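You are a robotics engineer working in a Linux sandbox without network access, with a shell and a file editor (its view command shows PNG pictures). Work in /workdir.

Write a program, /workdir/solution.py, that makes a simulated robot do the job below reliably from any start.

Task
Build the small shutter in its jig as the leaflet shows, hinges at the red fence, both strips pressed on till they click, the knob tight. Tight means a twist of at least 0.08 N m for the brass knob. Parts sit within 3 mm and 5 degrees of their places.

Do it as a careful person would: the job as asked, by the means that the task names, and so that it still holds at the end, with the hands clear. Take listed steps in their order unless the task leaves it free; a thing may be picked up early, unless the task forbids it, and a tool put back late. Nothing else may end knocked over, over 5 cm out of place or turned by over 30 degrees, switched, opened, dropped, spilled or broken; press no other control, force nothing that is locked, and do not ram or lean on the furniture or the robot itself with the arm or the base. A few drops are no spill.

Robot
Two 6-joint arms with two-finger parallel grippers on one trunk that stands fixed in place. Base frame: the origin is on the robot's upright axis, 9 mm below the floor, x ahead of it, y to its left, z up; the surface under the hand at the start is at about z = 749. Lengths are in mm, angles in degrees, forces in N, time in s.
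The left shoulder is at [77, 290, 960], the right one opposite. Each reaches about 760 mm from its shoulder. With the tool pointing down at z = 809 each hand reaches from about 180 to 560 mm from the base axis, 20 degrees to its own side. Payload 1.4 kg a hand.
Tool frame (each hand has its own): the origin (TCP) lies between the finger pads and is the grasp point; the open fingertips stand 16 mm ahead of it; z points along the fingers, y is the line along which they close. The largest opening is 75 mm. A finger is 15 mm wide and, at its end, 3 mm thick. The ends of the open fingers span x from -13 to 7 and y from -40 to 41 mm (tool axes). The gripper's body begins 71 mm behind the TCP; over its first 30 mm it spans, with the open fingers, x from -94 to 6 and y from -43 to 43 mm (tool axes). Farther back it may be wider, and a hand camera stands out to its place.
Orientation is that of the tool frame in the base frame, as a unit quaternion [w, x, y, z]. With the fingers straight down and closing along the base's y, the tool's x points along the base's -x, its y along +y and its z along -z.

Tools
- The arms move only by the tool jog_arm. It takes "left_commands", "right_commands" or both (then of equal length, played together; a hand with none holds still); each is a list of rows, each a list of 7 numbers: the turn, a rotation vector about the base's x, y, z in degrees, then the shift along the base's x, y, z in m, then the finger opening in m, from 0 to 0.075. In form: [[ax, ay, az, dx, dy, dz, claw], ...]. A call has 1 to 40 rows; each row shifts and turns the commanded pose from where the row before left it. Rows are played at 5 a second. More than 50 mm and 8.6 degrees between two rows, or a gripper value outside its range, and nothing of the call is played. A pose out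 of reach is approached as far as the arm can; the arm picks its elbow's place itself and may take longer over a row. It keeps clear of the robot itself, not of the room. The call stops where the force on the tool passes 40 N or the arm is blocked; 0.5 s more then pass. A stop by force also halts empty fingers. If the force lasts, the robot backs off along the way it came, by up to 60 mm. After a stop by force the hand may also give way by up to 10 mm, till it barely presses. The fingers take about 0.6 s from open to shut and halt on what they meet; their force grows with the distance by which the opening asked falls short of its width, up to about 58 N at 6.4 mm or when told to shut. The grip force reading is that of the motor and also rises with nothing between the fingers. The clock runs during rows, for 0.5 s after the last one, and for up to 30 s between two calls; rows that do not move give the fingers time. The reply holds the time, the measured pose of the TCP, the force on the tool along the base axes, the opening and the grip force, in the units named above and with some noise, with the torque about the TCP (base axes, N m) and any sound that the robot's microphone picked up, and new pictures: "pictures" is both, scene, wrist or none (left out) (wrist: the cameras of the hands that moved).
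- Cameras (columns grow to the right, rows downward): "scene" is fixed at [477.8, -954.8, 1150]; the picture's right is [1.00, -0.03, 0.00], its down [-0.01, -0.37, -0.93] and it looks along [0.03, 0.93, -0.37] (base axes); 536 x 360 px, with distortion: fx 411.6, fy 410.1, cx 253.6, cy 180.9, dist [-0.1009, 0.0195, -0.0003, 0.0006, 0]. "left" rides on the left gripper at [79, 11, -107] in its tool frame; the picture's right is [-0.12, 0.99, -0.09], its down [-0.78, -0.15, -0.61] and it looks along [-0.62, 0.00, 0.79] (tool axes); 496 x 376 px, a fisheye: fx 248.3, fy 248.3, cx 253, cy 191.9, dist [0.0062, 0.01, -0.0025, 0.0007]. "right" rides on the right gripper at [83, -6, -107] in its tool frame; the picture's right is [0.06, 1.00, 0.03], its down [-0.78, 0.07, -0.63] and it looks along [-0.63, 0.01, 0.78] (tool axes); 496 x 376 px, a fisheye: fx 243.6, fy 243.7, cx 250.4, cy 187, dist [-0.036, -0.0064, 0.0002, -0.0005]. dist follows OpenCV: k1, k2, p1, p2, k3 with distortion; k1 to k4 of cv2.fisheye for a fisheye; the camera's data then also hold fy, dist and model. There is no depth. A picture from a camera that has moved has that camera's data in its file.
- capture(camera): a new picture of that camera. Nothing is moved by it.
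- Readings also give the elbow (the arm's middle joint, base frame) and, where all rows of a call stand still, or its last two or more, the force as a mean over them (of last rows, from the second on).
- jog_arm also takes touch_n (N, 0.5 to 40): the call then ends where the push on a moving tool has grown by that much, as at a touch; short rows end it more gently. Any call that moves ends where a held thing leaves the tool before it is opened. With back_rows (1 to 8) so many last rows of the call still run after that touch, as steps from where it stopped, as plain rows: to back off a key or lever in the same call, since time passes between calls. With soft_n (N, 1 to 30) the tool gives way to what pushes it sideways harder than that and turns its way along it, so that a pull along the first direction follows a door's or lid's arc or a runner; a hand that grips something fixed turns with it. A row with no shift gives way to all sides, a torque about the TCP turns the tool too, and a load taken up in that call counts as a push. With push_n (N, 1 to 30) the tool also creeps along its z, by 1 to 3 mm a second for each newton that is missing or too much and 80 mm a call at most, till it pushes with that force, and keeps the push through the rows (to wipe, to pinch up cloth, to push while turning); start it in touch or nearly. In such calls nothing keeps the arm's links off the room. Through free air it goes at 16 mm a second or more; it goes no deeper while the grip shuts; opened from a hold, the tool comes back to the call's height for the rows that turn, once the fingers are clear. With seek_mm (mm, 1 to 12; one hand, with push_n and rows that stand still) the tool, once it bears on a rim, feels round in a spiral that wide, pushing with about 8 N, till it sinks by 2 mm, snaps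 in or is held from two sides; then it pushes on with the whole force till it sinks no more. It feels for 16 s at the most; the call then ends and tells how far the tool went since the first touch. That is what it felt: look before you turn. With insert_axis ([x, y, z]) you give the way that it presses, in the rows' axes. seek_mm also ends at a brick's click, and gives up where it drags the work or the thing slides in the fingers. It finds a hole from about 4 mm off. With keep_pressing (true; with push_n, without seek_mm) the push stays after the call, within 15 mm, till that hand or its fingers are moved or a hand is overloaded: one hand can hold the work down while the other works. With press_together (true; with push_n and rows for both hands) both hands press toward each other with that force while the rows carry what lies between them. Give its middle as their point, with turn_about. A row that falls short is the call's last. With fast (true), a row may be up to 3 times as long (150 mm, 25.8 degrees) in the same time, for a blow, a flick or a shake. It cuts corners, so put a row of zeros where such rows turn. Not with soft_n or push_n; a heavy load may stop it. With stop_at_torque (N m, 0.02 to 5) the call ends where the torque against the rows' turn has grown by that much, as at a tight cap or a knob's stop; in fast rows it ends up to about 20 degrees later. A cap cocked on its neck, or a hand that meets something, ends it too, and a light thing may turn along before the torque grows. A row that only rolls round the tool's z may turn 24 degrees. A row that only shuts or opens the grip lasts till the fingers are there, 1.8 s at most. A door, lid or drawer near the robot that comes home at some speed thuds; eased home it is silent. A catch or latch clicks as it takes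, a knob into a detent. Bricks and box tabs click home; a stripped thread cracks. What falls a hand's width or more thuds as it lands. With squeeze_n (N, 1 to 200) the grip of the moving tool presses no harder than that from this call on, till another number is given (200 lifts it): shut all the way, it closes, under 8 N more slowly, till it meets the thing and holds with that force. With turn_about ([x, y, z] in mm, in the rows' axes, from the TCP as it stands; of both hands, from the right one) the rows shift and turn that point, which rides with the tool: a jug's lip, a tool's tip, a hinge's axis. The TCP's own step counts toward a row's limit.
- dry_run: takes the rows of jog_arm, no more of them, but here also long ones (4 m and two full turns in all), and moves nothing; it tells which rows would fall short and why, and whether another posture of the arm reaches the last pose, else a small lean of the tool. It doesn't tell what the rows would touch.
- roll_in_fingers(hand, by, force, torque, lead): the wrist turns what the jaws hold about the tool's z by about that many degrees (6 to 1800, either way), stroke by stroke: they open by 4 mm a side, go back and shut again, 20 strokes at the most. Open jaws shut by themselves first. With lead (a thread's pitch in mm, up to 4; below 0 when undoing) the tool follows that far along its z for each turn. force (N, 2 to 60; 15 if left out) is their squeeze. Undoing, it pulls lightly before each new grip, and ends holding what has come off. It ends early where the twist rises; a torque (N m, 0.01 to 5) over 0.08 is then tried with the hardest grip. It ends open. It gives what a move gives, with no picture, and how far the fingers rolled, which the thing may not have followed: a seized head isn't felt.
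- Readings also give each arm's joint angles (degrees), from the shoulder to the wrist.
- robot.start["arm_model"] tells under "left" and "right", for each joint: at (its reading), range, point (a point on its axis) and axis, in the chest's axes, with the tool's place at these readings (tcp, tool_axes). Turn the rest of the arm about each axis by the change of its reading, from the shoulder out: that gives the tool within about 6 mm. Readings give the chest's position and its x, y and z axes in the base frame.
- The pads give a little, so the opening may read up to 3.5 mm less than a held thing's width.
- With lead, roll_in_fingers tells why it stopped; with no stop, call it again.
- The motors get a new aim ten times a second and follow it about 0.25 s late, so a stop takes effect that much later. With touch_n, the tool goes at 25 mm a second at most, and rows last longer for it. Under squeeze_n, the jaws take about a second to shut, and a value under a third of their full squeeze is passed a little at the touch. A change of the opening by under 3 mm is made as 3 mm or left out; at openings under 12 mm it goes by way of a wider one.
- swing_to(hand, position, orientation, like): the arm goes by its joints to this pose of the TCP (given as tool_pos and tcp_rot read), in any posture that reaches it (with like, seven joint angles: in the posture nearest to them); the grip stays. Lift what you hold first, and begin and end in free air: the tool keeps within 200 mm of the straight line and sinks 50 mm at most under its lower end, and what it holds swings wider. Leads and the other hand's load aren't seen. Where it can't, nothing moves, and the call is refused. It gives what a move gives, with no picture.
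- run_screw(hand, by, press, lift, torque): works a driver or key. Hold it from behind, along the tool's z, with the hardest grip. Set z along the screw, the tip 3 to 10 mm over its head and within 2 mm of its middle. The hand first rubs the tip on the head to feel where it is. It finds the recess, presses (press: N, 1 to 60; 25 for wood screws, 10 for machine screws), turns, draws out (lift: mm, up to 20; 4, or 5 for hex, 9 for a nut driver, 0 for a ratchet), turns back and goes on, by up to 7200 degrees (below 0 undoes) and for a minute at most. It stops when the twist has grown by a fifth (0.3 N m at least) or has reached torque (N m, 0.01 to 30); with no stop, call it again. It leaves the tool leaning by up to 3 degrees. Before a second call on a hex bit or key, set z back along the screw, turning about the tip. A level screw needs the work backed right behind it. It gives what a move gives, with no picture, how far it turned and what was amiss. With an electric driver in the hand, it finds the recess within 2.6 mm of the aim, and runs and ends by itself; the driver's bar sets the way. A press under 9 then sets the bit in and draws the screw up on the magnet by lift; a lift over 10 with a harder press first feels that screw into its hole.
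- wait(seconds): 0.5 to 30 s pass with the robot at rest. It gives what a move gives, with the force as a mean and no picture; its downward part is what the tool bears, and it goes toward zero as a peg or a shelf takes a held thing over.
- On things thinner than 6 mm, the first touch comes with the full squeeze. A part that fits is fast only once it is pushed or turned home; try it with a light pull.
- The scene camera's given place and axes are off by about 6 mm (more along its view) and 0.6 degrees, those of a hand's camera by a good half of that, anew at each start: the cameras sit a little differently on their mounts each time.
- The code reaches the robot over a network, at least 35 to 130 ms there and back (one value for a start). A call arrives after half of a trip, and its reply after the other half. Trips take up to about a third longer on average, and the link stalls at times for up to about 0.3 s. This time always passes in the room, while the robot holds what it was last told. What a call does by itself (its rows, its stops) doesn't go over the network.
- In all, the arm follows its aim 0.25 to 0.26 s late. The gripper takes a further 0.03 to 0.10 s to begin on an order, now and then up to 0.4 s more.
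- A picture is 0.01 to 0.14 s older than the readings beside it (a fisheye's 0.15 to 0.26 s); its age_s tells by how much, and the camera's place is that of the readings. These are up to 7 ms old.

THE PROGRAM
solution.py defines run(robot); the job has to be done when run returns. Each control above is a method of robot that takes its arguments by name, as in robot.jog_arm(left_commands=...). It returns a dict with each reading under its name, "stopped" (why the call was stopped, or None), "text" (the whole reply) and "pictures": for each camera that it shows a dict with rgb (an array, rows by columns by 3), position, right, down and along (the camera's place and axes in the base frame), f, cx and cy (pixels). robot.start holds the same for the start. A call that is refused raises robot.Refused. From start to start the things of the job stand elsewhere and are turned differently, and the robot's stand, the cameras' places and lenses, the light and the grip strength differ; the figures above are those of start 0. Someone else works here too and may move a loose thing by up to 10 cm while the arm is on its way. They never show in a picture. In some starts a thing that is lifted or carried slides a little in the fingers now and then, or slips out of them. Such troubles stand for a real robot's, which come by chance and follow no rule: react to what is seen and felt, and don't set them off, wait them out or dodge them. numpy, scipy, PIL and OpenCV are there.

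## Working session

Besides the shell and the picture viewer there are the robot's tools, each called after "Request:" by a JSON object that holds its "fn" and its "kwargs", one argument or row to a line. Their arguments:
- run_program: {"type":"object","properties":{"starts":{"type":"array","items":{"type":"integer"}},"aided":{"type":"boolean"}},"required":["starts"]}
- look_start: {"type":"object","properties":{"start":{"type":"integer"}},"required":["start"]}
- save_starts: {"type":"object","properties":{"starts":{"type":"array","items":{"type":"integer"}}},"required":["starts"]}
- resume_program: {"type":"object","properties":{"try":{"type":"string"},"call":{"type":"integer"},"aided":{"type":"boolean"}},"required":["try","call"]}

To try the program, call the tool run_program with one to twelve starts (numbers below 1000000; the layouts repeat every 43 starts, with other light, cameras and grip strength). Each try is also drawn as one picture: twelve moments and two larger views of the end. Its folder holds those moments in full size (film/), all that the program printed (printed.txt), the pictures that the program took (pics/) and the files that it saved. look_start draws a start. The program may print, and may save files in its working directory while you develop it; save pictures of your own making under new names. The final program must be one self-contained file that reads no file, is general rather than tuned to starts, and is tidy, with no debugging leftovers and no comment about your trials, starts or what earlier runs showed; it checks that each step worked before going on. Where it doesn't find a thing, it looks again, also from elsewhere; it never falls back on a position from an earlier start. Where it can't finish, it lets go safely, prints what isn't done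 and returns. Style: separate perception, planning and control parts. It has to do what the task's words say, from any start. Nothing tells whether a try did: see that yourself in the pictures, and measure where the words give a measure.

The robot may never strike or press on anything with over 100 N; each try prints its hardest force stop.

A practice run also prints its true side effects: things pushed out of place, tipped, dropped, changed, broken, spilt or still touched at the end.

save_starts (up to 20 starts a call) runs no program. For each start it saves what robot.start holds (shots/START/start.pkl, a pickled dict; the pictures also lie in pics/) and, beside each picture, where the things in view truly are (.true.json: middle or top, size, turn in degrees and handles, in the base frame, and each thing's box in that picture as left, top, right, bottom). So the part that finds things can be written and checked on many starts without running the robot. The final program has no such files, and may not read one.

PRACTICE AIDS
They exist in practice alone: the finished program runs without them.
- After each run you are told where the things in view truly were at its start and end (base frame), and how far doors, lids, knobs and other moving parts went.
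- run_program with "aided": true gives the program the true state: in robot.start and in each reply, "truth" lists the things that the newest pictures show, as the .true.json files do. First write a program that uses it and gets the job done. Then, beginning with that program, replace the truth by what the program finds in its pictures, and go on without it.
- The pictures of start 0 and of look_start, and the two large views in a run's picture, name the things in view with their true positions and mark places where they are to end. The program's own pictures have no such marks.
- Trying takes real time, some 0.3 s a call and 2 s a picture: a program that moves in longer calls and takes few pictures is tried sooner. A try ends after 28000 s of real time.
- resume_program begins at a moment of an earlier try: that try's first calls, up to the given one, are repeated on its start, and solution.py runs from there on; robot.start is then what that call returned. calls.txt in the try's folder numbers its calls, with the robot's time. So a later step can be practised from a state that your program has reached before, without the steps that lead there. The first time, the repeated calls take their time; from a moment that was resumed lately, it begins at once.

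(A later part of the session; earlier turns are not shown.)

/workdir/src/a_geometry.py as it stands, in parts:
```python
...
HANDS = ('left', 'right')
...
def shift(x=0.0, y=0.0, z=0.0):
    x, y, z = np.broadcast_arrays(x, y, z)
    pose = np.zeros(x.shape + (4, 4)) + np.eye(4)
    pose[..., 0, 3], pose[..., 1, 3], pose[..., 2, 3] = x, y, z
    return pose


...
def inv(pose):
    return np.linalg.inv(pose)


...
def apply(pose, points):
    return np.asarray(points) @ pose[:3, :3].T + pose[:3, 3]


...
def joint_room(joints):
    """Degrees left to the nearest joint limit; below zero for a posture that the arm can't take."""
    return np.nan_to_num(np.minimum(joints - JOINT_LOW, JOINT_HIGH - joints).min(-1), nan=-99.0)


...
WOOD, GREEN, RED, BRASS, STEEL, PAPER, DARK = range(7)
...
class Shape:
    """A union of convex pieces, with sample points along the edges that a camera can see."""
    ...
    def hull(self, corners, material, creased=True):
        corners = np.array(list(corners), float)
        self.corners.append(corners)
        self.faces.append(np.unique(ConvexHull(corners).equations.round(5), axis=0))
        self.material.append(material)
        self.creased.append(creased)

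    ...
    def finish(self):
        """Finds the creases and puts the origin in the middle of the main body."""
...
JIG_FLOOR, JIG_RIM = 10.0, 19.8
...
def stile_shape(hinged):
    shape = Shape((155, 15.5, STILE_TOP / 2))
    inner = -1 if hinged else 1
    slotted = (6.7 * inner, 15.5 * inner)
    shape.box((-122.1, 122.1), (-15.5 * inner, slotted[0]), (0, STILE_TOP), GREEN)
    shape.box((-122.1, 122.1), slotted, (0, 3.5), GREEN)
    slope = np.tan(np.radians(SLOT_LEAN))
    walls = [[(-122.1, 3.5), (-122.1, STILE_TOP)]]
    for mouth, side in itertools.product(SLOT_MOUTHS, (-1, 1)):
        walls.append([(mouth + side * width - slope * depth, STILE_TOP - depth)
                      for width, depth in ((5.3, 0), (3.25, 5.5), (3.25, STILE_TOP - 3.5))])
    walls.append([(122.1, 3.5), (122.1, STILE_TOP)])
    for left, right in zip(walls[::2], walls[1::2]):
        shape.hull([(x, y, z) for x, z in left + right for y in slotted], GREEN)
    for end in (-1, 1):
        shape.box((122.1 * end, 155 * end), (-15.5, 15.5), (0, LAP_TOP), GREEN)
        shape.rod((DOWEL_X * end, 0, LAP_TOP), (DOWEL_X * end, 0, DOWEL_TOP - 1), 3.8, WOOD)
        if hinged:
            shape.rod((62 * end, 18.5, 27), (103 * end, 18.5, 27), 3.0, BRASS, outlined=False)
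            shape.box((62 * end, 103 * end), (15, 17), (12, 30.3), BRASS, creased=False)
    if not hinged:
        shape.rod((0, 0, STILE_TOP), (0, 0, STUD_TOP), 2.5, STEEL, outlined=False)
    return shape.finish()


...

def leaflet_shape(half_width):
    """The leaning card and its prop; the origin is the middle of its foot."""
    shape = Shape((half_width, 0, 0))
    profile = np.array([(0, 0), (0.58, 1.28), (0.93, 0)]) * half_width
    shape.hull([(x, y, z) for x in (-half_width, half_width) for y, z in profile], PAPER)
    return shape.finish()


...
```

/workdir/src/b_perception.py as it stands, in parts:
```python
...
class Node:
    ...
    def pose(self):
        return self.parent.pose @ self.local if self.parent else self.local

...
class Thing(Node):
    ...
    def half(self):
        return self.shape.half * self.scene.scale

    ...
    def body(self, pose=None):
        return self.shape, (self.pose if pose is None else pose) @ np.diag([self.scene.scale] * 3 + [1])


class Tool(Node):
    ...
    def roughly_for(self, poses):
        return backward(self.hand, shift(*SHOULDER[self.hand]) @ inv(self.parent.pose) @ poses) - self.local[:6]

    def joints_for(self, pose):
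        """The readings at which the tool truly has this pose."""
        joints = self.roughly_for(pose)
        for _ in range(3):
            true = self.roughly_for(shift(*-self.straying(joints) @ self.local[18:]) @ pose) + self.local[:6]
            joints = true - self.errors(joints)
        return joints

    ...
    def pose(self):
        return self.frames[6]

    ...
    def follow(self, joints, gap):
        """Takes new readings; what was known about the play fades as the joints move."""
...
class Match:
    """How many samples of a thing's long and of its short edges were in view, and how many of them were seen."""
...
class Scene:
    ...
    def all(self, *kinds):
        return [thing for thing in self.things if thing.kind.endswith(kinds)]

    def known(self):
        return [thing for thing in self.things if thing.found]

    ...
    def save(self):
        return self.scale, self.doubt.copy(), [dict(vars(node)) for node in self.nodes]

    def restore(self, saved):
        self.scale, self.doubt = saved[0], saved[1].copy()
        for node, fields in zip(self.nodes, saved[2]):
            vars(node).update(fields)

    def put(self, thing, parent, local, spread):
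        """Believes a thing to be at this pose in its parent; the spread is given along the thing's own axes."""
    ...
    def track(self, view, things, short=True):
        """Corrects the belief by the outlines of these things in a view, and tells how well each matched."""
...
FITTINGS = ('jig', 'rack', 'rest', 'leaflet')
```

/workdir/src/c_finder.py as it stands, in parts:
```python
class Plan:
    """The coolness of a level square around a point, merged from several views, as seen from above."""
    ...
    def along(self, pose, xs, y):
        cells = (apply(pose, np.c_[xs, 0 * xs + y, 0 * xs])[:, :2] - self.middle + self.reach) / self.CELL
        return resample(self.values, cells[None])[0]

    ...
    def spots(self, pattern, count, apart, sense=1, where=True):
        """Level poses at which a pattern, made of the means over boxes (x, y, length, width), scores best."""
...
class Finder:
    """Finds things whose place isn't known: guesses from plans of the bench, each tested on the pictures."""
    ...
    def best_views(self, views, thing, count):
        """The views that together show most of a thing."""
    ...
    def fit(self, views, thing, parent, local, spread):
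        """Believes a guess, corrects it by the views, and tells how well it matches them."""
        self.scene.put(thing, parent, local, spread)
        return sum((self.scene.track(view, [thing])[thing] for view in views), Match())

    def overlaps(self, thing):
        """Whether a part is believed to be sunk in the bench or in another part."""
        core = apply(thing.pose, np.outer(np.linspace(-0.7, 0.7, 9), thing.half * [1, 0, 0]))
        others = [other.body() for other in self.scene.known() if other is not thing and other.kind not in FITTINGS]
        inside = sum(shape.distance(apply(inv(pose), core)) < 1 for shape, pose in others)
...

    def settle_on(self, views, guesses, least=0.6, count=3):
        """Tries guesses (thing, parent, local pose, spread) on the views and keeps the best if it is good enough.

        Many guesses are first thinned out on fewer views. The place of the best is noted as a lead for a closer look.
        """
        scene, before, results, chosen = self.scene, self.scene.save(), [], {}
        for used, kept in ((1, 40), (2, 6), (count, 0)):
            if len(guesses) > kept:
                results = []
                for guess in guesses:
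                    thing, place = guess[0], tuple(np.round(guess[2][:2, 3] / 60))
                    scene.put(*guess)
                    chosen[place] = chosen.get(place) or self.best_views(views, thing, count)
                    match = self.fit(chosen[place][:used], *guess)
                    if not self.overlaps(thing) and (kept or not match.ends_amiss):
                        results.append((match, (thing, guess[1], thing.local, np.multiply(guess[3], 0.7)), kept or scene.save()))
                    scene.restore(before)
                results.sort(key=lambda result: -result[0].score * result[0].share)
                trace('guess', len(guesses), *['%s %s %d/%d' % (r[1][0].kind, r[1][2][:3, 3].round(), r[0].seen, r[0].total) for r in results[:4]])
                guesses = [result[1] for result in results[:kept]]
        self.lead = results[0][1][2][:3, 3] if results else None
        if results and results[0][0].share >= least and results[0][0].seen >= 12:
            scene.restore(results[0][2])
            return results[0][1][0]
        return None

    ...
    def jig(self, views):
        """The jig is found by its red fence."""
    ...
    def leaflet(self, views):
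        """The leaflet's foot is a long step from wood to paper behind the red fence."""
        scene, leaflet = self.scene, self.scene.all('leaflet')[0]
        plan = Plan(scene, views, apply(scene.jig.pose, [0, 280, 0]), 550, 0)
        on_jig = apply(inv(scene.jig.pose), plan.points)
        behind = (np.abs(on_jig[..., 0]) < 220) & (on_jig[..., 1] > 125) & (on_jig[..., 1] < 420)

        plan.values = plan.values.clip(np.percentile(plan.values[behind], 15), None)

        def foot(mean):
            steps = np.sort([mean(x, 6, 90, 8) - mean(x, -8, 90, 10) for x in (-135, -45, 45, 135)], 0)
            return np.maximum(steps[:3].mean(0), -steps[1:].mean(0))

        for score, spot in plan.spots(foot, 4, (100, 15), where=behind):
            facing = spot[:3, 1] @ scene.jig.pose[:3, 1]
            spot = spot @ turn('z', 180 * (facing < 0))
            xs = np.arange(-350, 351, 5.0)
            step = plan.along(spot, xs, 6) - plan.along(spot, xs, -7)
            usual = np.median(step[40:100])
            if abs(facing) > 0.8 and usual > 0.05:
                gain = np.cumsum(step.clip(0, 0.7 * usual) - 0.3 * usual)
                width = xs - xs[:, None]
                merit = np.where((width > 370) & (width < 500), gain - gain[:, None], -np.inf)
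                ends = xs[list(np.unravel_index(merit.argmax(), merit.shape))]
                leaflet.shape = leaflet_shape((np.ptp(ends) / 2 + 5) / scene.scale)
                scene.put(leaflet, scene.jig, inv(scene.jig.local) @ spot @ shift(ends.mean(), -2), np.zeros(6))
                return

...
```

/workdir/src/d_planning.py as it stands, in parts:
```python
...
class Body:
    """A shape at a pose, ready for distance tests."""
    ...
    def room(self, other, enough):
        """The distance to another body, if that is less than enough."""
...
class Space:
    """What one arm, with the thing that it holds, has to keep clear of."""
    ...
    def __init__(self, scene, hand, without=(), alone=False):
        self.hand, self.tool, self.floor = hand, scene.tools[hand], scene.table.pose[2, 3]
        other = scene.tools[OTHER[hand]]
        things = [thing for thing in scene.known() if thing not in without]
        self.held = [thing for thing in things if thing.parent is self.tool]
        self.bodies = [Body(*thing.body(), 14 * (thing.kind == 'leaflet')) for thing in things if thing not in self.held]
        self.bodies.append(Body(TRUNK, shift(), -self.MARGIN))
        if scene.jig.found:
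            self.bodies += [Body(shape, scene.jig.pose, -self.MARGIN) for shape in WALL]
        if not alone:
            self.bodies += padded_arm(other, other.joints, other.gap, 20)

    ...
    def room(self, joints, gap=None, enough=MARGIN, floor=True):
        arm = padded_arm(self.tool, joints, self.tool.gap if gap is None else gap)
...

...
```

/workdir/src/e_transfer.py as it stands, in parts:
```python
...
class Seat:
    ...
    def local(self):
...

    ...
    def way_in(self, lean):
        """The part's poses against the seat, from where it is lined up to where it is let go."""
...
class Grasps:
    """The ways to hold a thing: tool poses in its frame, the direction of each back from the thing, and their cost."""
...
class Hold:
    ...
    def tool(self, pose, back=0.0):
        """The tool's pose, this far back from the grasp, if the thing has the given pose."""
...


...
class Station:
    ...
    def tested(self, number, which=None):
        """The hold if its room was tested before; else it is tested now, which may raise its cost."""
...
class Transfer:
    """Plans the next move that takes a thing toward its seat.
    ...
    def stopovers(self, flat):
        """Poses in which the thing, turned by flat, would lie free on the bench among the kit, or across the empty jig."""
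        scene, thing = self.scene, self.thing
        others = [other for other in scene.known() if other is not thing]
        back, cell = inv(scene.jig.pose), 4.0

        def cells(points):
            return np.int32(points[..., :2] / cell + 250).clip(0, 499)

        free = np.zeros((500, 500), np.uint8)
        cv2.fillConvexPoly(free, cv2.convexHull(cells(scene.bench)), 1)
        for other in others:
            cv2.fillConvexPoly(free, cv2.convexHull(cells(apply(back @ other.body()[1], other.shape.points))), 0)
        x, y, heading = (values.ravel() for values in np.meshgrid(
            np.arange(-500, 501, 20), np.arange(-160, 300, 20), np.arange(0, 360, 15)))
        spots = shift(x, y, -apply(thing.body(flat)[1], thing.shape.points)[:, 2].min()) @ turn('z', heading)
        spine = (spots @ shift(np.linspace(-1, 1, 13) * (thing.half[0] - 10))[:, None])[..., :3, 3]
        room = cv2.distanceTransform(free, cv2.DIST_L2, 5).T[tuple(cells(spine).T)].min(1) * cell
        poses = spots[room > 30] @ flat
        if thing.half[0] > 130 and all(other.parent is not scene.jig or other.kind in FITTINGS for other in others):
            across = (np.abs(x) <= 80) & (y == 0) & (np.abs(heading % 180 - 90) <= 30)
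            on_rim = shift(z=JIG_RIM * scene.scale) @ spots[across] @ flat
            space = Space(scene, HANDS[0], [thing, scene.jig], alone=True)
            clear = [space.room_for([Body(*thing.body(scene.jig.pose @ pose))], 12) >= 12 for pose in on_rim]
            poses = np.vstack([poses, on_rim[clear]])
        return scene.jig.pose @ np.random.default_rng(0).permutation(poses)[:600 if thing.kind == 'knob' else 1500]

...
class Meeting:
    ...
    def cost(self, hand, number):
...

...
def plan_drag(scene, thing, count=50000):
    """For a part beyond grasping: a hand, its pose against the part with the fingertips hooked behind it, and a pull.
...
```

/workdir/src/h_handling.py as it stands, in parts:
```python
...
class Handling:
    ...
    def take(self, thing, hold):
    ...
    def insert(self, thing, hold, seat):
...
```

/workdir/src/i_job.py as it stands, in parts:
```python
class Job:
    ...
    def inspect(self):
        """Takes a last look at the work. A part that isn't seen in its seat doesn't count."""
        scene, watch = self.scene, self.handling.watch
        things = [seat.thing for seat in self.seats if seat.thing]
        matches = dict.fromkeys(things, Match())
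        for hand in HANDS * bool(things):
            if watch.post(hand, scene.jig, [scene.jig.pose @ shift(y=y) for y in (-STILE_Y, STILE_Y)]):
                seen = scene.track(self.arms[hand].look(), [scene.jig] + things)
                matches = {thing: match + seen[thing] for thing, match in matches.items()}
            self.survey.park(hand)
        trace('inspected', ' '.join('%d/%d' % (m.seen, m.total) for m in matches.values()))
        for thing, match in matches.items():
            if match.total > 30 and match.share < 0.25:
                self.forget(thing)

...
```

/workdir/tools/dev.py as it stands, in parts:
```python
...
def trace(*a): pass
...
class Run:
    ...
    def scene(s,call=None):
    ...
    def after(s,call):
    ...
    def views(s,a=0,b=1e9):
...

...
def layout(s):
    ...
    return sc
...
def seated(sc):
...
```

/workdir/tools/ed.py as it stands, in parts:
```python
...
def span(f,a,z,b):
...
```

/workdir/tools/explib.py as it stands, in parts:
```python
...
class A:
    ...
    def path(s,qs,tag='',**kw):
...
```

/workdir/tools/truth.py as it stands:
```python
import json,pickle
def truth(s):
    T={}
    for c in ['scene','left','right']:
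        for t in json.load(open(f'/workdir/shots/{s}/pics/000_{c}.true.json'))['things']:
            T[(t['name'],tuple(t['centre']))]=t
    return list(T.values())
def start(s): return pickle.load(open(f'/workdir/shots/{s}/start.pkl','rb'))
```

```bash
cd /workdir && tail -6 /tmp/sv.txt | cut -c1-150; ls data | grep scene | sed 's/scene_//;s/.pkl//' | sort -n | tr '\n' ' '; cat > /tmp/t.py <<'E'
exec(open('tools/dev.py').read())
for s in range(43):
    if not os.path.exists(f'data/scene_{s}.pkl'): continue
    try: sc=layout(s)
    except Exception as e: print(s,e); continue
    S=seated(sc); out=[]
    for seat in (S[0],S[-3]):
        th=sc.all(seat.kind)[0]; g=Grasps(th); ok=np.isfinite(g.cost)&(g.way[:,2]>.9); row=[]
        for lean in (0,8,15,22):
            best=0
            for h in HANDS:
                for sg in(-1,1):
                    W=seat.way_in(sg*lean); J=[sc.tools[h].roughly_for(seat.pose@w@g.pose[ok]) for w in W+[shift(z=22)@W[-1]]]
                    best=max(best,np.min([np.where(joint_room(j)>3.5,j[:,2],0) for j in J],0).max())
            row.append(round(best))
        out.append(row)
    if min(out[0][1],out[1][1])<50: print(s,S[0].pose[:3,3].round(),out)
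E
python3 /tmp/t.py; python3 - <<'E'
import pickle,glob,json
E
```

```text
start31 16 22s err 0.6/1.3 dz 2.1 scale -0.002+-0.001 hin 83 stu 82 cro 87 two 96 thr 97 sla 73 kno 86 jig 80 [] []
start32 15 21s err 0.7/1.4 dz 2.8 scale -0.002+-0.001 hin 81 stu 87 cro 93 two 92 thr 95 sla 74 kno 83 jig 83 [] []
start33 16 22s err 0.7/1.3 dz 0.0 scale -0.002+-0.001 hin 87 stu 78 cro 80 two 90 thr 88 sla 79 kno 86 jig 79 [] []
start34 16 21s err 0.9/1.6 dz 0.1 scale +0.001+-0.001 hin 73 stu 80 cro 79 two 88 thr 90 sla 64 kno 86 jig 77 [] []
start35 16 23s err 7.7/21.6 dz 10.1 scale -0.017+-0.002 hin 89 stu 79 cro 93 two 84 thr 87 sla 64 kno 89 jig 81 [('slat', array([463., 296., 774.])), 
start36 16 22s err 0.8/1.6 dz 3.4 scale -0.001+-0.001 hin 80 stu 87 cro 90 two 94 thr 94 sla 72 kno 88 jig 81 [] []
0 1 2 3 4 5 6 7 8 9 10 11 12 13 14 15 17 18 19 20 21 22 23 24 25 26 27 28 29 30 31 32 33 34 35 36 
```

```bash
cd /workdir && cat > /tmp/t.py <<'E'
exec(open('tools/dev.py').read())
R=Run('038_start35'); k=max(c for c in R.snaps if c<=90); sc=R.after(k); S=seated(sc); seat=S[0]; th=sc.all(seat.kind)[0]
print('scale',sc.scale,[t['size'] for t in R.start['truth'] if 'two' in t['name']],seat.pose[:3,3],sc.table.pose[2,3]); 
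for c in (26,28,58,89): print(c,R.after(max(x for x in R.snaps if x<=c)).scale)
for h in HANDS: print(sc.tools[h].local[:12])
T=Transfer(sc,th,seat); g=T.grasps
for p in T.puts:
    W,N=np.nonzero(np.isfinite(p.cost)); print(p.hand,len(W))
    for i in np.argsort(p.cost[W,N])[:6]:
        w,n=W[i],N[i]; c=p.cost[w,n]; j=p.space.tool.joints_for(p.poses[w]@g.pose[n]); p.tested(n,w); print(w,g.tilt[n],g.along[n],round(c,1),p.cost[w,n].round(1),j.round(),[t.cost[:,n].min().round(1) for t in T.takes])
E
python3 /tmp/t.py; grep -h "refit\|rack" runs/038_start35/trace.txt
```

```text
scale 0.968556608529765 [[303.0, 30.0, 7.0]] [586.22 -85.95 772.86] 748.7625076413766
26 0.9266015890045735
28 0.9606041585129653
58 0.9663734749347765
89 0.9684700330301278
[-1.21 -0.34  0.42 -1.63  0.51 -4.89  0.    0.05  0.05  0.47  0.57  1.12]
[-1.35 -0.17  0.61  0.81 -0.55 -1.82  0.    0.05  0.06  0.38  0.69  1.17]
left 20
6 -30 -0.3 9.2 inf [ -22.   75.   41.   45.   24. -111.] [np.float64(inf), np.float64(inf)]
6 44 -0.3 9.8 inf [-25.  73.  40.  38.  34.  61.] [np.float64(inf), np.float64(5.0)]
6 -30 -0.5 10.6 inf [ -19.   71.   49.   42.   25. -108.] [np.float64(inf), np.float64(inf)]
5 -30 -0.5 11.0 inf [ -18.   75.   40.   49.   26. -108.] [np.float64(inf), np.float64(inf)]
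6 44 -0.5 11.5 inf [-22.  68.  49.  35.  36.  64.] [np.float64(inf), np.float64(7.9)]
6 -20 -0.5 12.0 inf [ -21.   74.   38.   53.   15. -109.] [np.float64(inf), np.float64(inf)]
right 152
6 -20 0.0 3.4 3.4 [ 14.  66.  53.  47. -18. 103.] [np.float64(inf), np.float64(inf)]
5 -20 0.0 3.4 3.4 [ 13.  70.  44.  55. -19. 103.] [np.float64(inf), np.float64(inf)]
5 -20 0.15 3.5 inf [ 11.  69.  46.  54. -19. 101.] [np.float64(inf), np.float64(inf)]
5 -30 0.0 3.5 inf [ 11.  71.  48.  50. -29. 101.] [np.float64(inf), np.float64(inf)]
6 -10 0.15 3.6 3.6 [ 14.  65.  51.  51.  -8. 104.] [np.float64(inf), np.float64(inf)]
6 -10 0.0 3.7 3.7 [ 17.  67.  48.  53.  -8. 106.] [np.float64(inf), np.float64(inf)]
8|10 refit [302, 123, 468, 320, 452, 430]
28|47 refit [1460, 1497, 1487, 1465]
28|47 refit [4487, 4471]
28|47 rack [468.85 223.1 ] 0 [0.9  0.9  0.87 0.81 0.61 0.71 0.74 0.66]
28|47 rack [473.51 194.46] -29.06 [0.04 0.89 0.89 0.87 0.7  0.62 0.7  0.73]
28|47 rack [466.03 251.97] 29.06 [0.88 0.87 0.71 0.65 0.72 0.73 0.66 0.  ]
28|47 rack [475.77 165.6 ] 0 [0.16 0.05 0.9  0.89 0.86 0.72 0.62 0.7 ]
28|47 rack [478.95 136.7 ] -29.06 [0.03 0.16 0.05 0.9  0.88 0.87 0.73 0.62]
28|47 rack [472.47 194.54] 29.06 [0.04 0.89 0.89 0.87 0.76 0.68 0.71 0.73]
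```

```bash
cd /workdir && cat > /tmp/e.py <<'E'
import sys; sys.path.insert(0,'tools'); from ed import *
span('e',"        if thing.half[0] > 130 and all(","            space = Space(scene, HANDS[0]",'''        if thing.half[0] > 130:
            across = (np.abs(x) <= 80) & (y == 0) & (np.abs(heading % 180 - 90) <= 30)
            lengthwise = (x == 0) & (np.abs(y) <= 40) & (heading % 180 == 0)
            on_rim = shift(z=JIG_RIM * scene.scale) @ spots[across | lengthwise] @ flat
''')
sub('e',"among the kit, or across the empty jig.","among the kit, or on top of the jig.")
span('a','def leaflet_shape','    return shape.finish()','''def leaflet_shape(half_width):
    """The leaning card and its prop, with room to spare at the top; the origin is the middle of its foot."""
    shape = Shape((half_width, 0, 0))
    profile = np.array([(1, 0, 0), (1.08, 0.5, 1.36), (1.08, 0.66, 1.36), (1, 0.98, 0)]) * half_width
    shape.hull([(side * x, y, z) for side in (-1, 1) for x, y, z in profile], PAPER)
''')
sub('d',"Body(*thing.body(), 14 * (thing.kind == 'leaflet'))","Body(*thing.body(), 3 * (thing.kind == 'leaflet'))")
E
python3 /tmp/e.py; cat tools/lay.py | head -40; grep -n "def finish" -A22 src/a_geometry.py; cat > /tmp/t.py <<'E'
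exec(open('tools/dev.py').read())
ims=[]
for n in ('038_start39','037_start21'):
    R=Run(n); last=max(int(l.split('|')[0]) for l in open(R.dir+'/trace.txt') if '!survey' in l); sc=R.after(last); V=R.views(0,last); lf=sc.all('leaflet')[0]
    plan=Plan(sc,V,apply(sc.jig.pose,[0,280,0]),550,0); xs=np.arange(-300,301,5.); spot=lf.pose@shift(y=2)
    print(lf.half[0],np.round(100*(plan.along(spot,xs,6)-plan.along(spot,xs,-7))).astype(int))
    im=np.array([plan.along(spot,np.arange(-320,320.),y) for y in range(90,-70,-1)]); ims.append(np.uint8(((im-im.min())/np.ptp(im)*255)))
cv2.imwrite('view/o.png',np.vstack(ims))
E
rm -f view/o.png; python3 /tmp/t.py
```

```text
from truth import start as _start
_L=pickle.load(open('/workdir/layouts.pkl','rb'))
_FIX={0:(437,10,-83),2:(494,187,-58),22:(467,49,-88),13:(489,170,-76),36:(502,-40,-93),40:(505,-50,-89),14:(440,120,-75),15:(486,-126,-98),29:(481,-52,-103)}
def layout(s):
    d=_L[s]; sc=Scene(_start(s)); sc.scale=d['scale']; sc.table.local=shift(z=d['z'])
    J=shift(*_FIX[s][:2])@turn('z',_FIX[s][2]) if s in _FIX else d['jig']; J=shift(*J[:2,3])@turn('z',yaw(J)); sc.put(sc.jig,sc.table,J,np.zeros(6))
    for t in d['truth']:
        k={'louver slat':'slat','brass knob':'knob','slat rack':'rack'}.get(t['name'],t['name']); P=shift(*t['centre'][:2])@turn('z',t['yaw'])
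        if 'leaflet' in k:
            L=sc.all('leaflet')[0]; w=t['size'][0]/2; L.shape=leaflet_shape(w/sc.scale); sc.put(L,sc.table,P@shift(y=-.458*w),np.zeros(6)); continue
        c=[x for x in sc.things if x.kind==k and not x.found]
        if not c: continue
        if k in('slat','cross rail','rack'): P=P@turn('z',90)
        sc.put(c[0],sc.table,P@shift(z=c[0].half[2]+{'slat':5.7}.get(k,13*('strip' in k))),np.zeros(6))
    Finder(sc).rest(); sc.mark_bench(); return sc
def draw(sc,extra=(),k=.4,text=''):
    im=np.full((int(750*k),int(1500*k),3),255,np.uint8); f=lambda P:np.int32(np.c_[750-P[:,1],900-P[:,0]]*k)
    for b,c in [(t.body(),(0,120,0) if t.kind not in FITTINGS else (0,90,160)) for t in sc.known()]+[(b,(255,0,0)) for b in extra]:
        cv2.polylines(im,[cv2.convexHull(f(apply(b[1],b[0].points)))],True,c,1,cv2.LINE_AA)
    for h in HANDS:
        for r in (485,635): cv2.circle(im,f(SHOULDER[h][None])[0],int(r*k),(200,200,200),1,cv2.LINE_AA)
    cv2.putText(im,text,(4,16),0,.55,(0,0,255),2); return im
188:    def finish(self):
189-        """Finds the creases and puts the origin in the middle of the main body."""
190-        most = max(len(faces) for faces in self.faces)
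191-        self.planes = np.array([np.resize(faces, (most, 4)) for faces in self.faces], np.float32)
192-        for corners, faces in itertools.compress(zip(self.corners, self.faces), self.creased):
193-            for one, two in itertools.combinations(faces, 2):
194-                ends = corners[np.abs(np.c_[corners, np.ones(len(corners))] @ np.c_[one, two]).max(1) < 0.01]
195-                if len(ends) == 2:
196-                    rows = self.line(*ends)
197-                    for a, b in ((one[:3], two[:3]), (two[:3], one[:3])):
198-                        beyond = 0.3 * unit(b - (a @ b) * a) - 0.03 * a
199-                        rows = rows[self.distance(rows[:, :3] + beyond) > 0]
200-                    self.samples.append(rows)
201-        middle = np.array([0, 0, self.half[2]])
202-        self.samples = np.vstack(self.samples)
203-        self.samples[:, :3] -= middle
204-        self.corners = [corners - middle for corners in self.corners]
205-        self.planes[..., 3] += self.planes[..., :3] @ middle
206-        self.material = np.array(self.material)
207-        self.points = np.vstack(self.corners + [self.samples[:, :3]])
208-        self.low, self.high = self.points.min(0), self.points.max(0)
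209-        return self
210-
236.95118839655183 [-4 -4 -4 -3 -3 -3 -3 -2 -2 -1 -1 -1  0  3 11 23 29 31 36 30 19  9  6  3  1  1  2  7 19 27 28 27 27 27 26 26 25 25 25 24 24 25 25 26 27 26 26 26 26 27 27 28 28 27 27 28
 28 27 27 27 27 27 25 25 24 24 26 26 25 25 25 25 25 25 25 25 25 24 25 25 26 25 24 24 23 16  7  2  5  2 -6 -5  5 17 22 23 24 24 24 24 24 23 23 22 22 20 14  4 -2 -3 -5 -5
 -5 -6 -6 -6 -6 -6 -6 -6 -6]
237.99079493955603 [-22 -18 -11  -6  -7 -12 -16 -15 -10  -3   0   1   1   1   4  14  20  20  20  20  20  19  19  19  19  19  20  20  20  20  20  21  21  21  21  21  21  21  22  22  21  22
  22  22  22  22  23  22  22  23  22  22  22  22  21  21  21  21  21  21  21  21  22  22  22  22  23  23  23  24  24  24  24  24  24  24  24  23  23  24  24  24  24  24
  24  23  23  23  23  23  24  24  25  24  24  24  25  26  26  24  15   6   3   2   2   9  20   8   0   0   1   0  -3 -15 -18   3   3   0   0   0   0]
```

View /workdir/view/o.png

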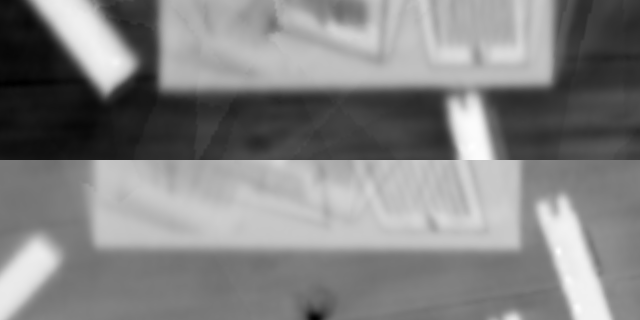

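```bash
cd /workdir && cat > /tmp/e.py <<'E'
import sys; sys.path.insert(0,'tools'); from ed import *
span('c',"            step = plan.along(spot, xs, 6)","                width = xs - xs","""            paper = plan.along(spot, xs, 6)
            step = np.median((paper - plan.along(spot, xs, -7))[40:100])
            if abs(facing) > 0.8 and step > 0.05:
                gain = np.cumsum(0.5 - (np.abs(paper - np.median(paper[40:100])) / step).clip(0.25, 1))
""")
sub('c','"""The leaflet\'s foot is a long step from wood to paper behind the red fence."""','"""The leaflet\'s foot is a long step from wood to plain paper behind the red fence."""')
E
python3 /tmp/e.py; REFIT=1 python3 tools/lf.py $(ls runs | grep -E '^03[678]_') | awk '{printf "%s %s %s %s %s | ", $1,$7,$9,$11,$12}'; cat > /tmp/t.py <<'E'
exec(open('tools/dev.py').read())
for n in ('034_start13','034_start21','034_start26'): pass
def trace(*a):
    if a[0]=='drag': print(a[:2],np.array(a[2:]))
for n,c,kind in (('038_start38',174,'cross rail'),('038_start39',136,'cross rail'),('038_start28',194,'cross rail'),('038_start35',90,'hinged stile')):
    R=Run(n); sc=R.after(max(x for x in R.snaps if x<=c)); J={h:t.joints for h,t in sc.tools.items()}; Finder(sc).leaflet(R.views(0,28))
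    for h in HANDS: sc.tools[h].follow(J[h],75)
    S=seated(sc); seat=[s for s in S if s.kind==kind and not s.thing][0]; th=[t for t in sc.all(kind) if t.parent is sc.table][0]; t0=time.time()
    m=Transfer(sc,th,seat).best(); print(n,m and (round(m.cost,1),m.take.hand,m.seated,(inv(sc.jig.pose)@m.put.pose)[:3,3]))
    if not m:
        for k in range(3): p=plan_drag(sc,th); print(p and (p.cost.round(1),p.pull),round(time.time()-t0))
E
timeout 400 python3 /tmp/t.py
```

```text
start0 9 3 -2 0 | start1 6 3 0 2 | start11 9 5 3 -1 | start12 13 -3 -7 3 | start14 130 -22 -1 -4 | start17 11 4 -3 2 | start2 11 8 -3 2 | start27 19 -2 -4 5 | start3 7 4 -0 -1 | start4 7 4 -3 4 | start5 5 3 -3 -0 | start8 8 9 -0 -4 | start13 7 7 1 -0 | start16 6 5 0 2 | start21 6 3 4 -1 | start22 9 5 1 1 | start25 6 10 5 -4 | start26 6 9 6 -3 | start6 46 5 1 -1 | start7 6 3 -5 5 | start28 6 3 2 0 | start29 10 2 -2 -1 | start30 13 2 -2 0 | start31 5 4 4 -3 | start32 4 1 3 -3 | start33 12 6 -2 -3 | start34 16 4 2 -4 | start35 0 5 6 4 | start36 8 2 -8 -0 | start37 8 1 -2 3 | start38 6 2 -2 -4 | start39 8 1 -5 3 | 038_start38 (np.float64(12.7), 'left', False, array([240.  , -20.  ,   7.44]))
038_start39 (np.float64(13.5), 'left', True, array([141.69,   0.  ,  32.45]))
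038_start28 None
('drag', 'left') [  2.5    0.63  14.51  50.98 -77.83  17.46  32.91 -13.92]
(np.float64(57.3), array([-27.17,  18.57,  -0.  ])) 1
('drag', 'left') [  2.42   0.66 -28.08  52.89  66.01   2.99  49.49 -19.69]
(np.float64(57.1), array([-32.58,  37.25,  -0.  ])) 2
('drag', 'left') [  2.2    0.62 -24.32  53.66  64.79  29.25  25.03 -10.68]
(np.float64(58.0), array([-23.12,   9.61,  -0.  ])) 2
038_start35 (np.float64(17.6), 'right', False, array([ -0.  , -20.  ,  33.61]))
```

```bash
cd /workdir && cat > /tmp/e.py <<'E'
import sys; sys.path.insert(0,'tools'); from ed import *
span('c',"            paper = plan.along(spot, xs, 6)","                width = xs - xs","""            paper, wood = plan.along(spot, xs, 6), plan.along(spot, xs, -7)
            step = np.median((paper - wood)[40:100])
            if abs(facing) > 0.8 and step > 0.05:
                plain = 0.5 - np.abs(paper - np.median(paper[40:100])) / step
                gain = np.cumsum(np.minimum(plain.clip(-0.5, 0.3), ((paper - wood) / step - 0.3).clip(-0.15)))
""")
E
python3 /tmp/e.py; REFIT=1 python3 tools/lf.py $(ls runs | grep -E '^03[678]_') | awk '{printf "%s %s %s | ", $1,$7,$9}'; tail -4 /tmp/sv.txt | cut -c1-150
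```

```text
start0 9 3 | start1 6 3 | start11 9 5 | start12 13 -3 | start14 110 -2 | start17 11 4 | start2 11 8 | start27 14 -2 | start3 7 4 | start4 7 4 | start5 5 3 | start8 8 9 | start13 7 7 | start16 6 5 | start21 6 3 | start22 9 5 | start25 6 10 | start26 6 9 | start6 6 5 | start7 6 3 | start28 6 3 | start29 10 2 | start30 13 2 | start31 5 4 | start32 4 1 | start33 12 6 | start34 11 4 | start35 0 5 | start36 8 2 | start37 8 1 | start38 6 2 | start39 8 1 | start36 16 22s err 0.8/1.6 dz 3.4 scale -0.001+-0.001 hin 80 stu 87 cro 90 two 94 thr 94 sla 72 kno 88 jig 81 [] []
start37 16 22s err 0.8/1.8 dz 2.4 scale -0.003+-0.001 hin 72 stu 86 cro 96 two 96 thr 97 sla 80 kno 88 jig 80 [] []
start38 16 22s err 1.1/2.4 dz 3.9 scale +0.001+-0.001 hin 88 stu 84 cro 85 two 95 thr 94 sla 72 kno 91 jig 82 [] []
start39 16 22s err 0.7/1.1 dz 4.1 scale -0.000+-0.002 hin 89 stu 83 cro 95 two 92 thr 90 sla 77 kno 91 jig 82 [] []
```

```bash
cd /workdir && cat > /tmp/t.py <<'E'
exec(open('tools/dev.py').read())
ims=[]
for n in ('036_start14',):
    R=Run(n); last=max(int(l.split('|')[0]) for l in open(R.dir+'/trace.txt') if '!survey' in l); sc=R.after(last); V=R.views(0,last); lf=sc.all('leaflet')[0]
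    plan=Plan(sc,V,apply(sc.jig.pose,[0,280,0]),550,0); xs=np.arange(-350,-100,5.); spot=lf.pose@shift(y=2)
    print(lf.half[0]); print(np.round(100*plan.along(spot,xs,6)).astype(int));print(np.round(100*plan.along(spot,xs,-7)).astype(int))
E
python3 /tmp/t.py
```

```text
202.93114113178316
[  0   0   0  -1  -1  -1  -1  -1   0  -1  -2  -2  -2  -3  -3  -3  -3  -4  -4  -5  -5  -5  -5  -5  -6  -6  -6  -7  -8 -10  -6  -1  -1  -1  -1  -1  -1  -1  -1  -1  -1  -1
   0   0  -1  -1  -1  -1  -1  -1]
[ -3  -3  -3  -4  -5  -5  -5  -5  -5  -6  -7  -9 -10 -10 -10 -10 -10 -10 -10 -10 -10 -10  -9  -8  -7  -8  -8  -8  -7  -8  -9 -11 -13 -14 -15 -15 -15 -15 -15 -15 -15 -13
 -12 -12 -13 -13 -14 -15 -15 -14]
```

```bash
cd /workdir && cat > /tmp/e.py <<'E'
import sys; sys.path.insert(0,'tools'); from ed import *
sub('c',"((paper - wood) / step - 0.3).clip(-0.15)","((paper - wood) / step - 0.45).clip(-0.25)")
# last look
sub('i',"if match.total > 30 and match.share < 0.25:","if match.total > (130 if 'stile' in thing.kind else 30) and match.share < 0.25:")
# see-through test
sub('c',"                    if not self.overlaps(thing) and (kept or not match.ends_amiss):\n","                    if not self.overlaps(thing) and (kept or not (match.ends_amiss or self.seen_through(chosen[place], thing))):\n")
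sub('c','''    def settle_on(self''','''    def seen_through(self, views, thing):
        """Whether the views show edges that a part would hide if it lay on other parts as believed."""
        scene, before, body, matches = self.scene, self.scene.save(), Body(*thing.body()), []
        under = [other for other in scene.known()
                 if other is not thing and other.kind not in FITTINGS and body.room(Body(*other.body()), 4) < 4]
        if not under:
            return False
        for thing.found in (True, False):
            matches.append(sum((match for view in views for match in scene.track(view, under).values()), Match()))
            scene.restore(before)
        trace('through', thing.kind, matches[1].seen - matches[0].seen, matches[1].total - matches[0].total)
        return matches[1].score > matches[0].score + 8

    def settle_on(self''')
E
python3 /tmp/e.py; cat tools/se.py; python3 tools/se.py 038_start34 490 505 | cut -c1-200;  REFIT=1 python3 tools/lf.py $(ls runs | grep -E '^03[678]_') | awk '{printf "%s %s %s | ", $1,$7,$9}'
```

```text
"""se.py run a b kind : replays a search on the views of calls a..b"""
exec(open('/workdir/tools/dev.py').read())
def trace(*a): print(*['%.2f'%x if isinstance(x,float) else x for x in a])
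def search(name,a,b):
    R=Run(name); sc=R.scene(a); V=R.views(a,b); t=[t for t in sc.things if not t.found][0]; f=Finder(sc); t0=time.process_time()
    for v in V: sc.track(v,[k for k in sc.known() if k.kind not in FITTINGS[1:]])
    f.refit_rack(V); m=t.pose[:3,3]; r=140+1.5*t.half[0]
    if t.kind=='knob': f.knob(V,m,r,True)
    else: f.stray(V,t,m,r,[t.pose])
    T={tuple(x['centre']):x for c in R.calls[a:b] for x in c[2].get('truth',[]) if x['name'].endswith(t.kind)}
    K=[k.pose[:3,3] for k in sc.known() if k is not t]; x=max(T.values(),key=lambda x:norm(np.array(K)-x['centre']).min(),default={})
    print('=>',t.kind,t.found,t.pose[:3,3].round(),t.pose[2,:3],'%.0fs'%(time.process_time()-t0),'true',x.get('centre'),x.get('yaw'),x.get('tilt'))
    return R,sc,V,t
if __name__=='__main__':
    R,sc,V,t=search(sys.argv[1],int(sys.argv[2]),int(sys.argv[3]))
    if t.found:
        seat=[s for st in leaflet_steps(sc) for s in st if s.kind==t.kind][-1]; m=Transfer(sc,t,seat).best(); print(m and (m.cost,m.take.hand,m.seated,m.take.opening,m.take.tool(t.pose)[:3,2]))
guess 1
guess 67 two-hole strip [ 316. -536.   17.] 125/126 two-hole strip [ 316. -535.   18.] 124/125 two-hole strip [ 316. -535.   20.] 124/125 two-hole strip [ 316. -536.   17.] 123/124
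guess 40 two-hole strip [ 316. -536.   17.] 241/242 two-hole strip [ 316. -536.   17.] 239/240 two-hole strip [ 316. -536.   17.] 238/239 two-hole strip [ 316. -536.   17.] 238/239
guess 6 two-hole strip [ 316. -537.   17.] 449/450 two-hole strip [ 316. -537.   16.] 449/451 two-hole strip [ 316. -537.   16.] 446/448 two-hole strip [ 316. -537.   16.] 446/448
=> two-hole strip True [ 316. -537.  762.] [-0.   -0.02  1.  ] 10s true [328.0, -535.0, 759.0] 1.0 0
(np.float64(0.8292613636363637), 'right', True, np.float64(52.97288388442482), array([-0.  , -0.02, -1.  ]))
start0 9 3 | start1 6 3 | start11 9 5 | start12 13 -3 | start14 10 -2 | start17 6 4 | start2 11 8 | start27 14 -2 | start3 7 4 | start4 7 4 | start5 5 3 | start8 8 9 | start13 7 2 | start16 6 5 | start21 6 3 | start22 9 5 | start25 6 5 | start26 6 9 | start6 6 5 | start7 6 3 | start28 6 3 | start29 10 2 | start30 13 2 | start31 5 4 | start32 4 1 | start33 12 6 | start34 6 4 | start35 0 5 | start36 8 2 | start37 8 1 | start38 6 2 | start39 8 1 | 
```

```bash
cd /workdir && cat > /tmp/t.py <<'E'
exec(open('tools/dev.py').read())
def trace(*a): print(*['%.0f'%x if isinstance(x,float) else x for x in a])
for name,a,b in (('038_start34',490,498),('038_start34',490,505),('037_start13',822,830),('038_start34',388,401),('037_start26',323,330)):
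    R=Run(name); sc=R.scene(a); V=R.views(a,b); t=[t for t in sc.things if not t.found][0]; f=Finder(sc); S=seated(sc); print('==',name,a)
    for v in V: sc.track(v,[k for k in sc.known() if k.kind not in FITTINGS[1:]])
    print(f.settle_on(V,[(t,sc.table,inv(sc.table.pose)@sc.jig.pose@s.resting,[3,1,1,2,.3,.5]) for s in S if s.kind==t.kind and not s.thing],.8,5) is not None)
E
python3 /tmp/t.py | cut -c1-150
```

```text
== 038_start34 490
through two-hole strip 236 250
guess 1
False
== 038_start34 490
through two-hole strip 653 741
guess 1
False
== 037_start13 822
through three-hole strip 202 220
guess 1
False
== 038_start34 388
through slat -2 79
through slat 35 68
through slat 55 95
guess 4 slat [ 319. -141.   26.] 155/164 slat [ 326. -114.   26.] 5/179
True
== 037_start26 323
guess 8 slat [342. -97.  26.] 0/21 slat [355. -13.  26.] 0/20 slat [350. -41.  26.] 0/20 slat [346. -69.  26.] 0/21
through slat 24 38
through slat 23 29
through slat 19 28
through slat 30 40
through slat 12 14
through slat 14 19
guess 6 slat [350. -41.  26.] 0/82 slat [342. -97.  26.] 0/97 slat [359.  15.  26.] 2/54 slat [367.  70.  26.] 7/47
False
```

```bash
cd /workdir && cat > /tmp/t.py <<'E'
exec(open('tools/dev.py').read())
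name,a,b='037_start26',323,330
R=Run(name); sc=R.scene(a); V=R.views(a,b); t=[t for t in sc.things if not t.found][0]; f=Finder(sc); S=seated(sc); print(t.pose[:3,3],S[4].pose[:3,3],[x.get('centre') for x in R.calls[322][2].get('truth',[]) if 'louver' in x['name']])
for v in V: sc.track(v,[k for k in sc.known() if k.kind not in FITTINGS[1:]])
for v in V:
    sv=sc.save(); print(v.call,f.fit([v],t,sc.table,inv(sc.table.pose)@S[4].pose,[3,1,1,2,.3,.5]).counts.round(),f.overlaps(t),[x.call for x in f.best_views(V,t,5)]); sc.restore(sv)
E
python3 /tmp/t.py | cut -c1-350
```

```text
[ 337.7  -125.21  758.58] [ 337.7  -125.25  758.58] [[344.0, -122.0, 756.0], [393.0, 416.0, 749.0], [356.0, 402.0, 750.0], [354.0, 373.0, 750.0], [352.0, 343.0, 750.0], [349.0, 313.0, 750.0], [347.0, 282.0, 750.0], [345.0, 252.0, 750.0]]
324 [0. 0. 1. 0.] False [324, 330, 326, 328]
326 [37. 32.  1.  0.] False [324, 330, 326, 328]
328 [37. 37.  0.  0.] False [324, 330, 326, 328]
330 [19.  4.  1.  0.] False [324, 330, 326, 328]
```

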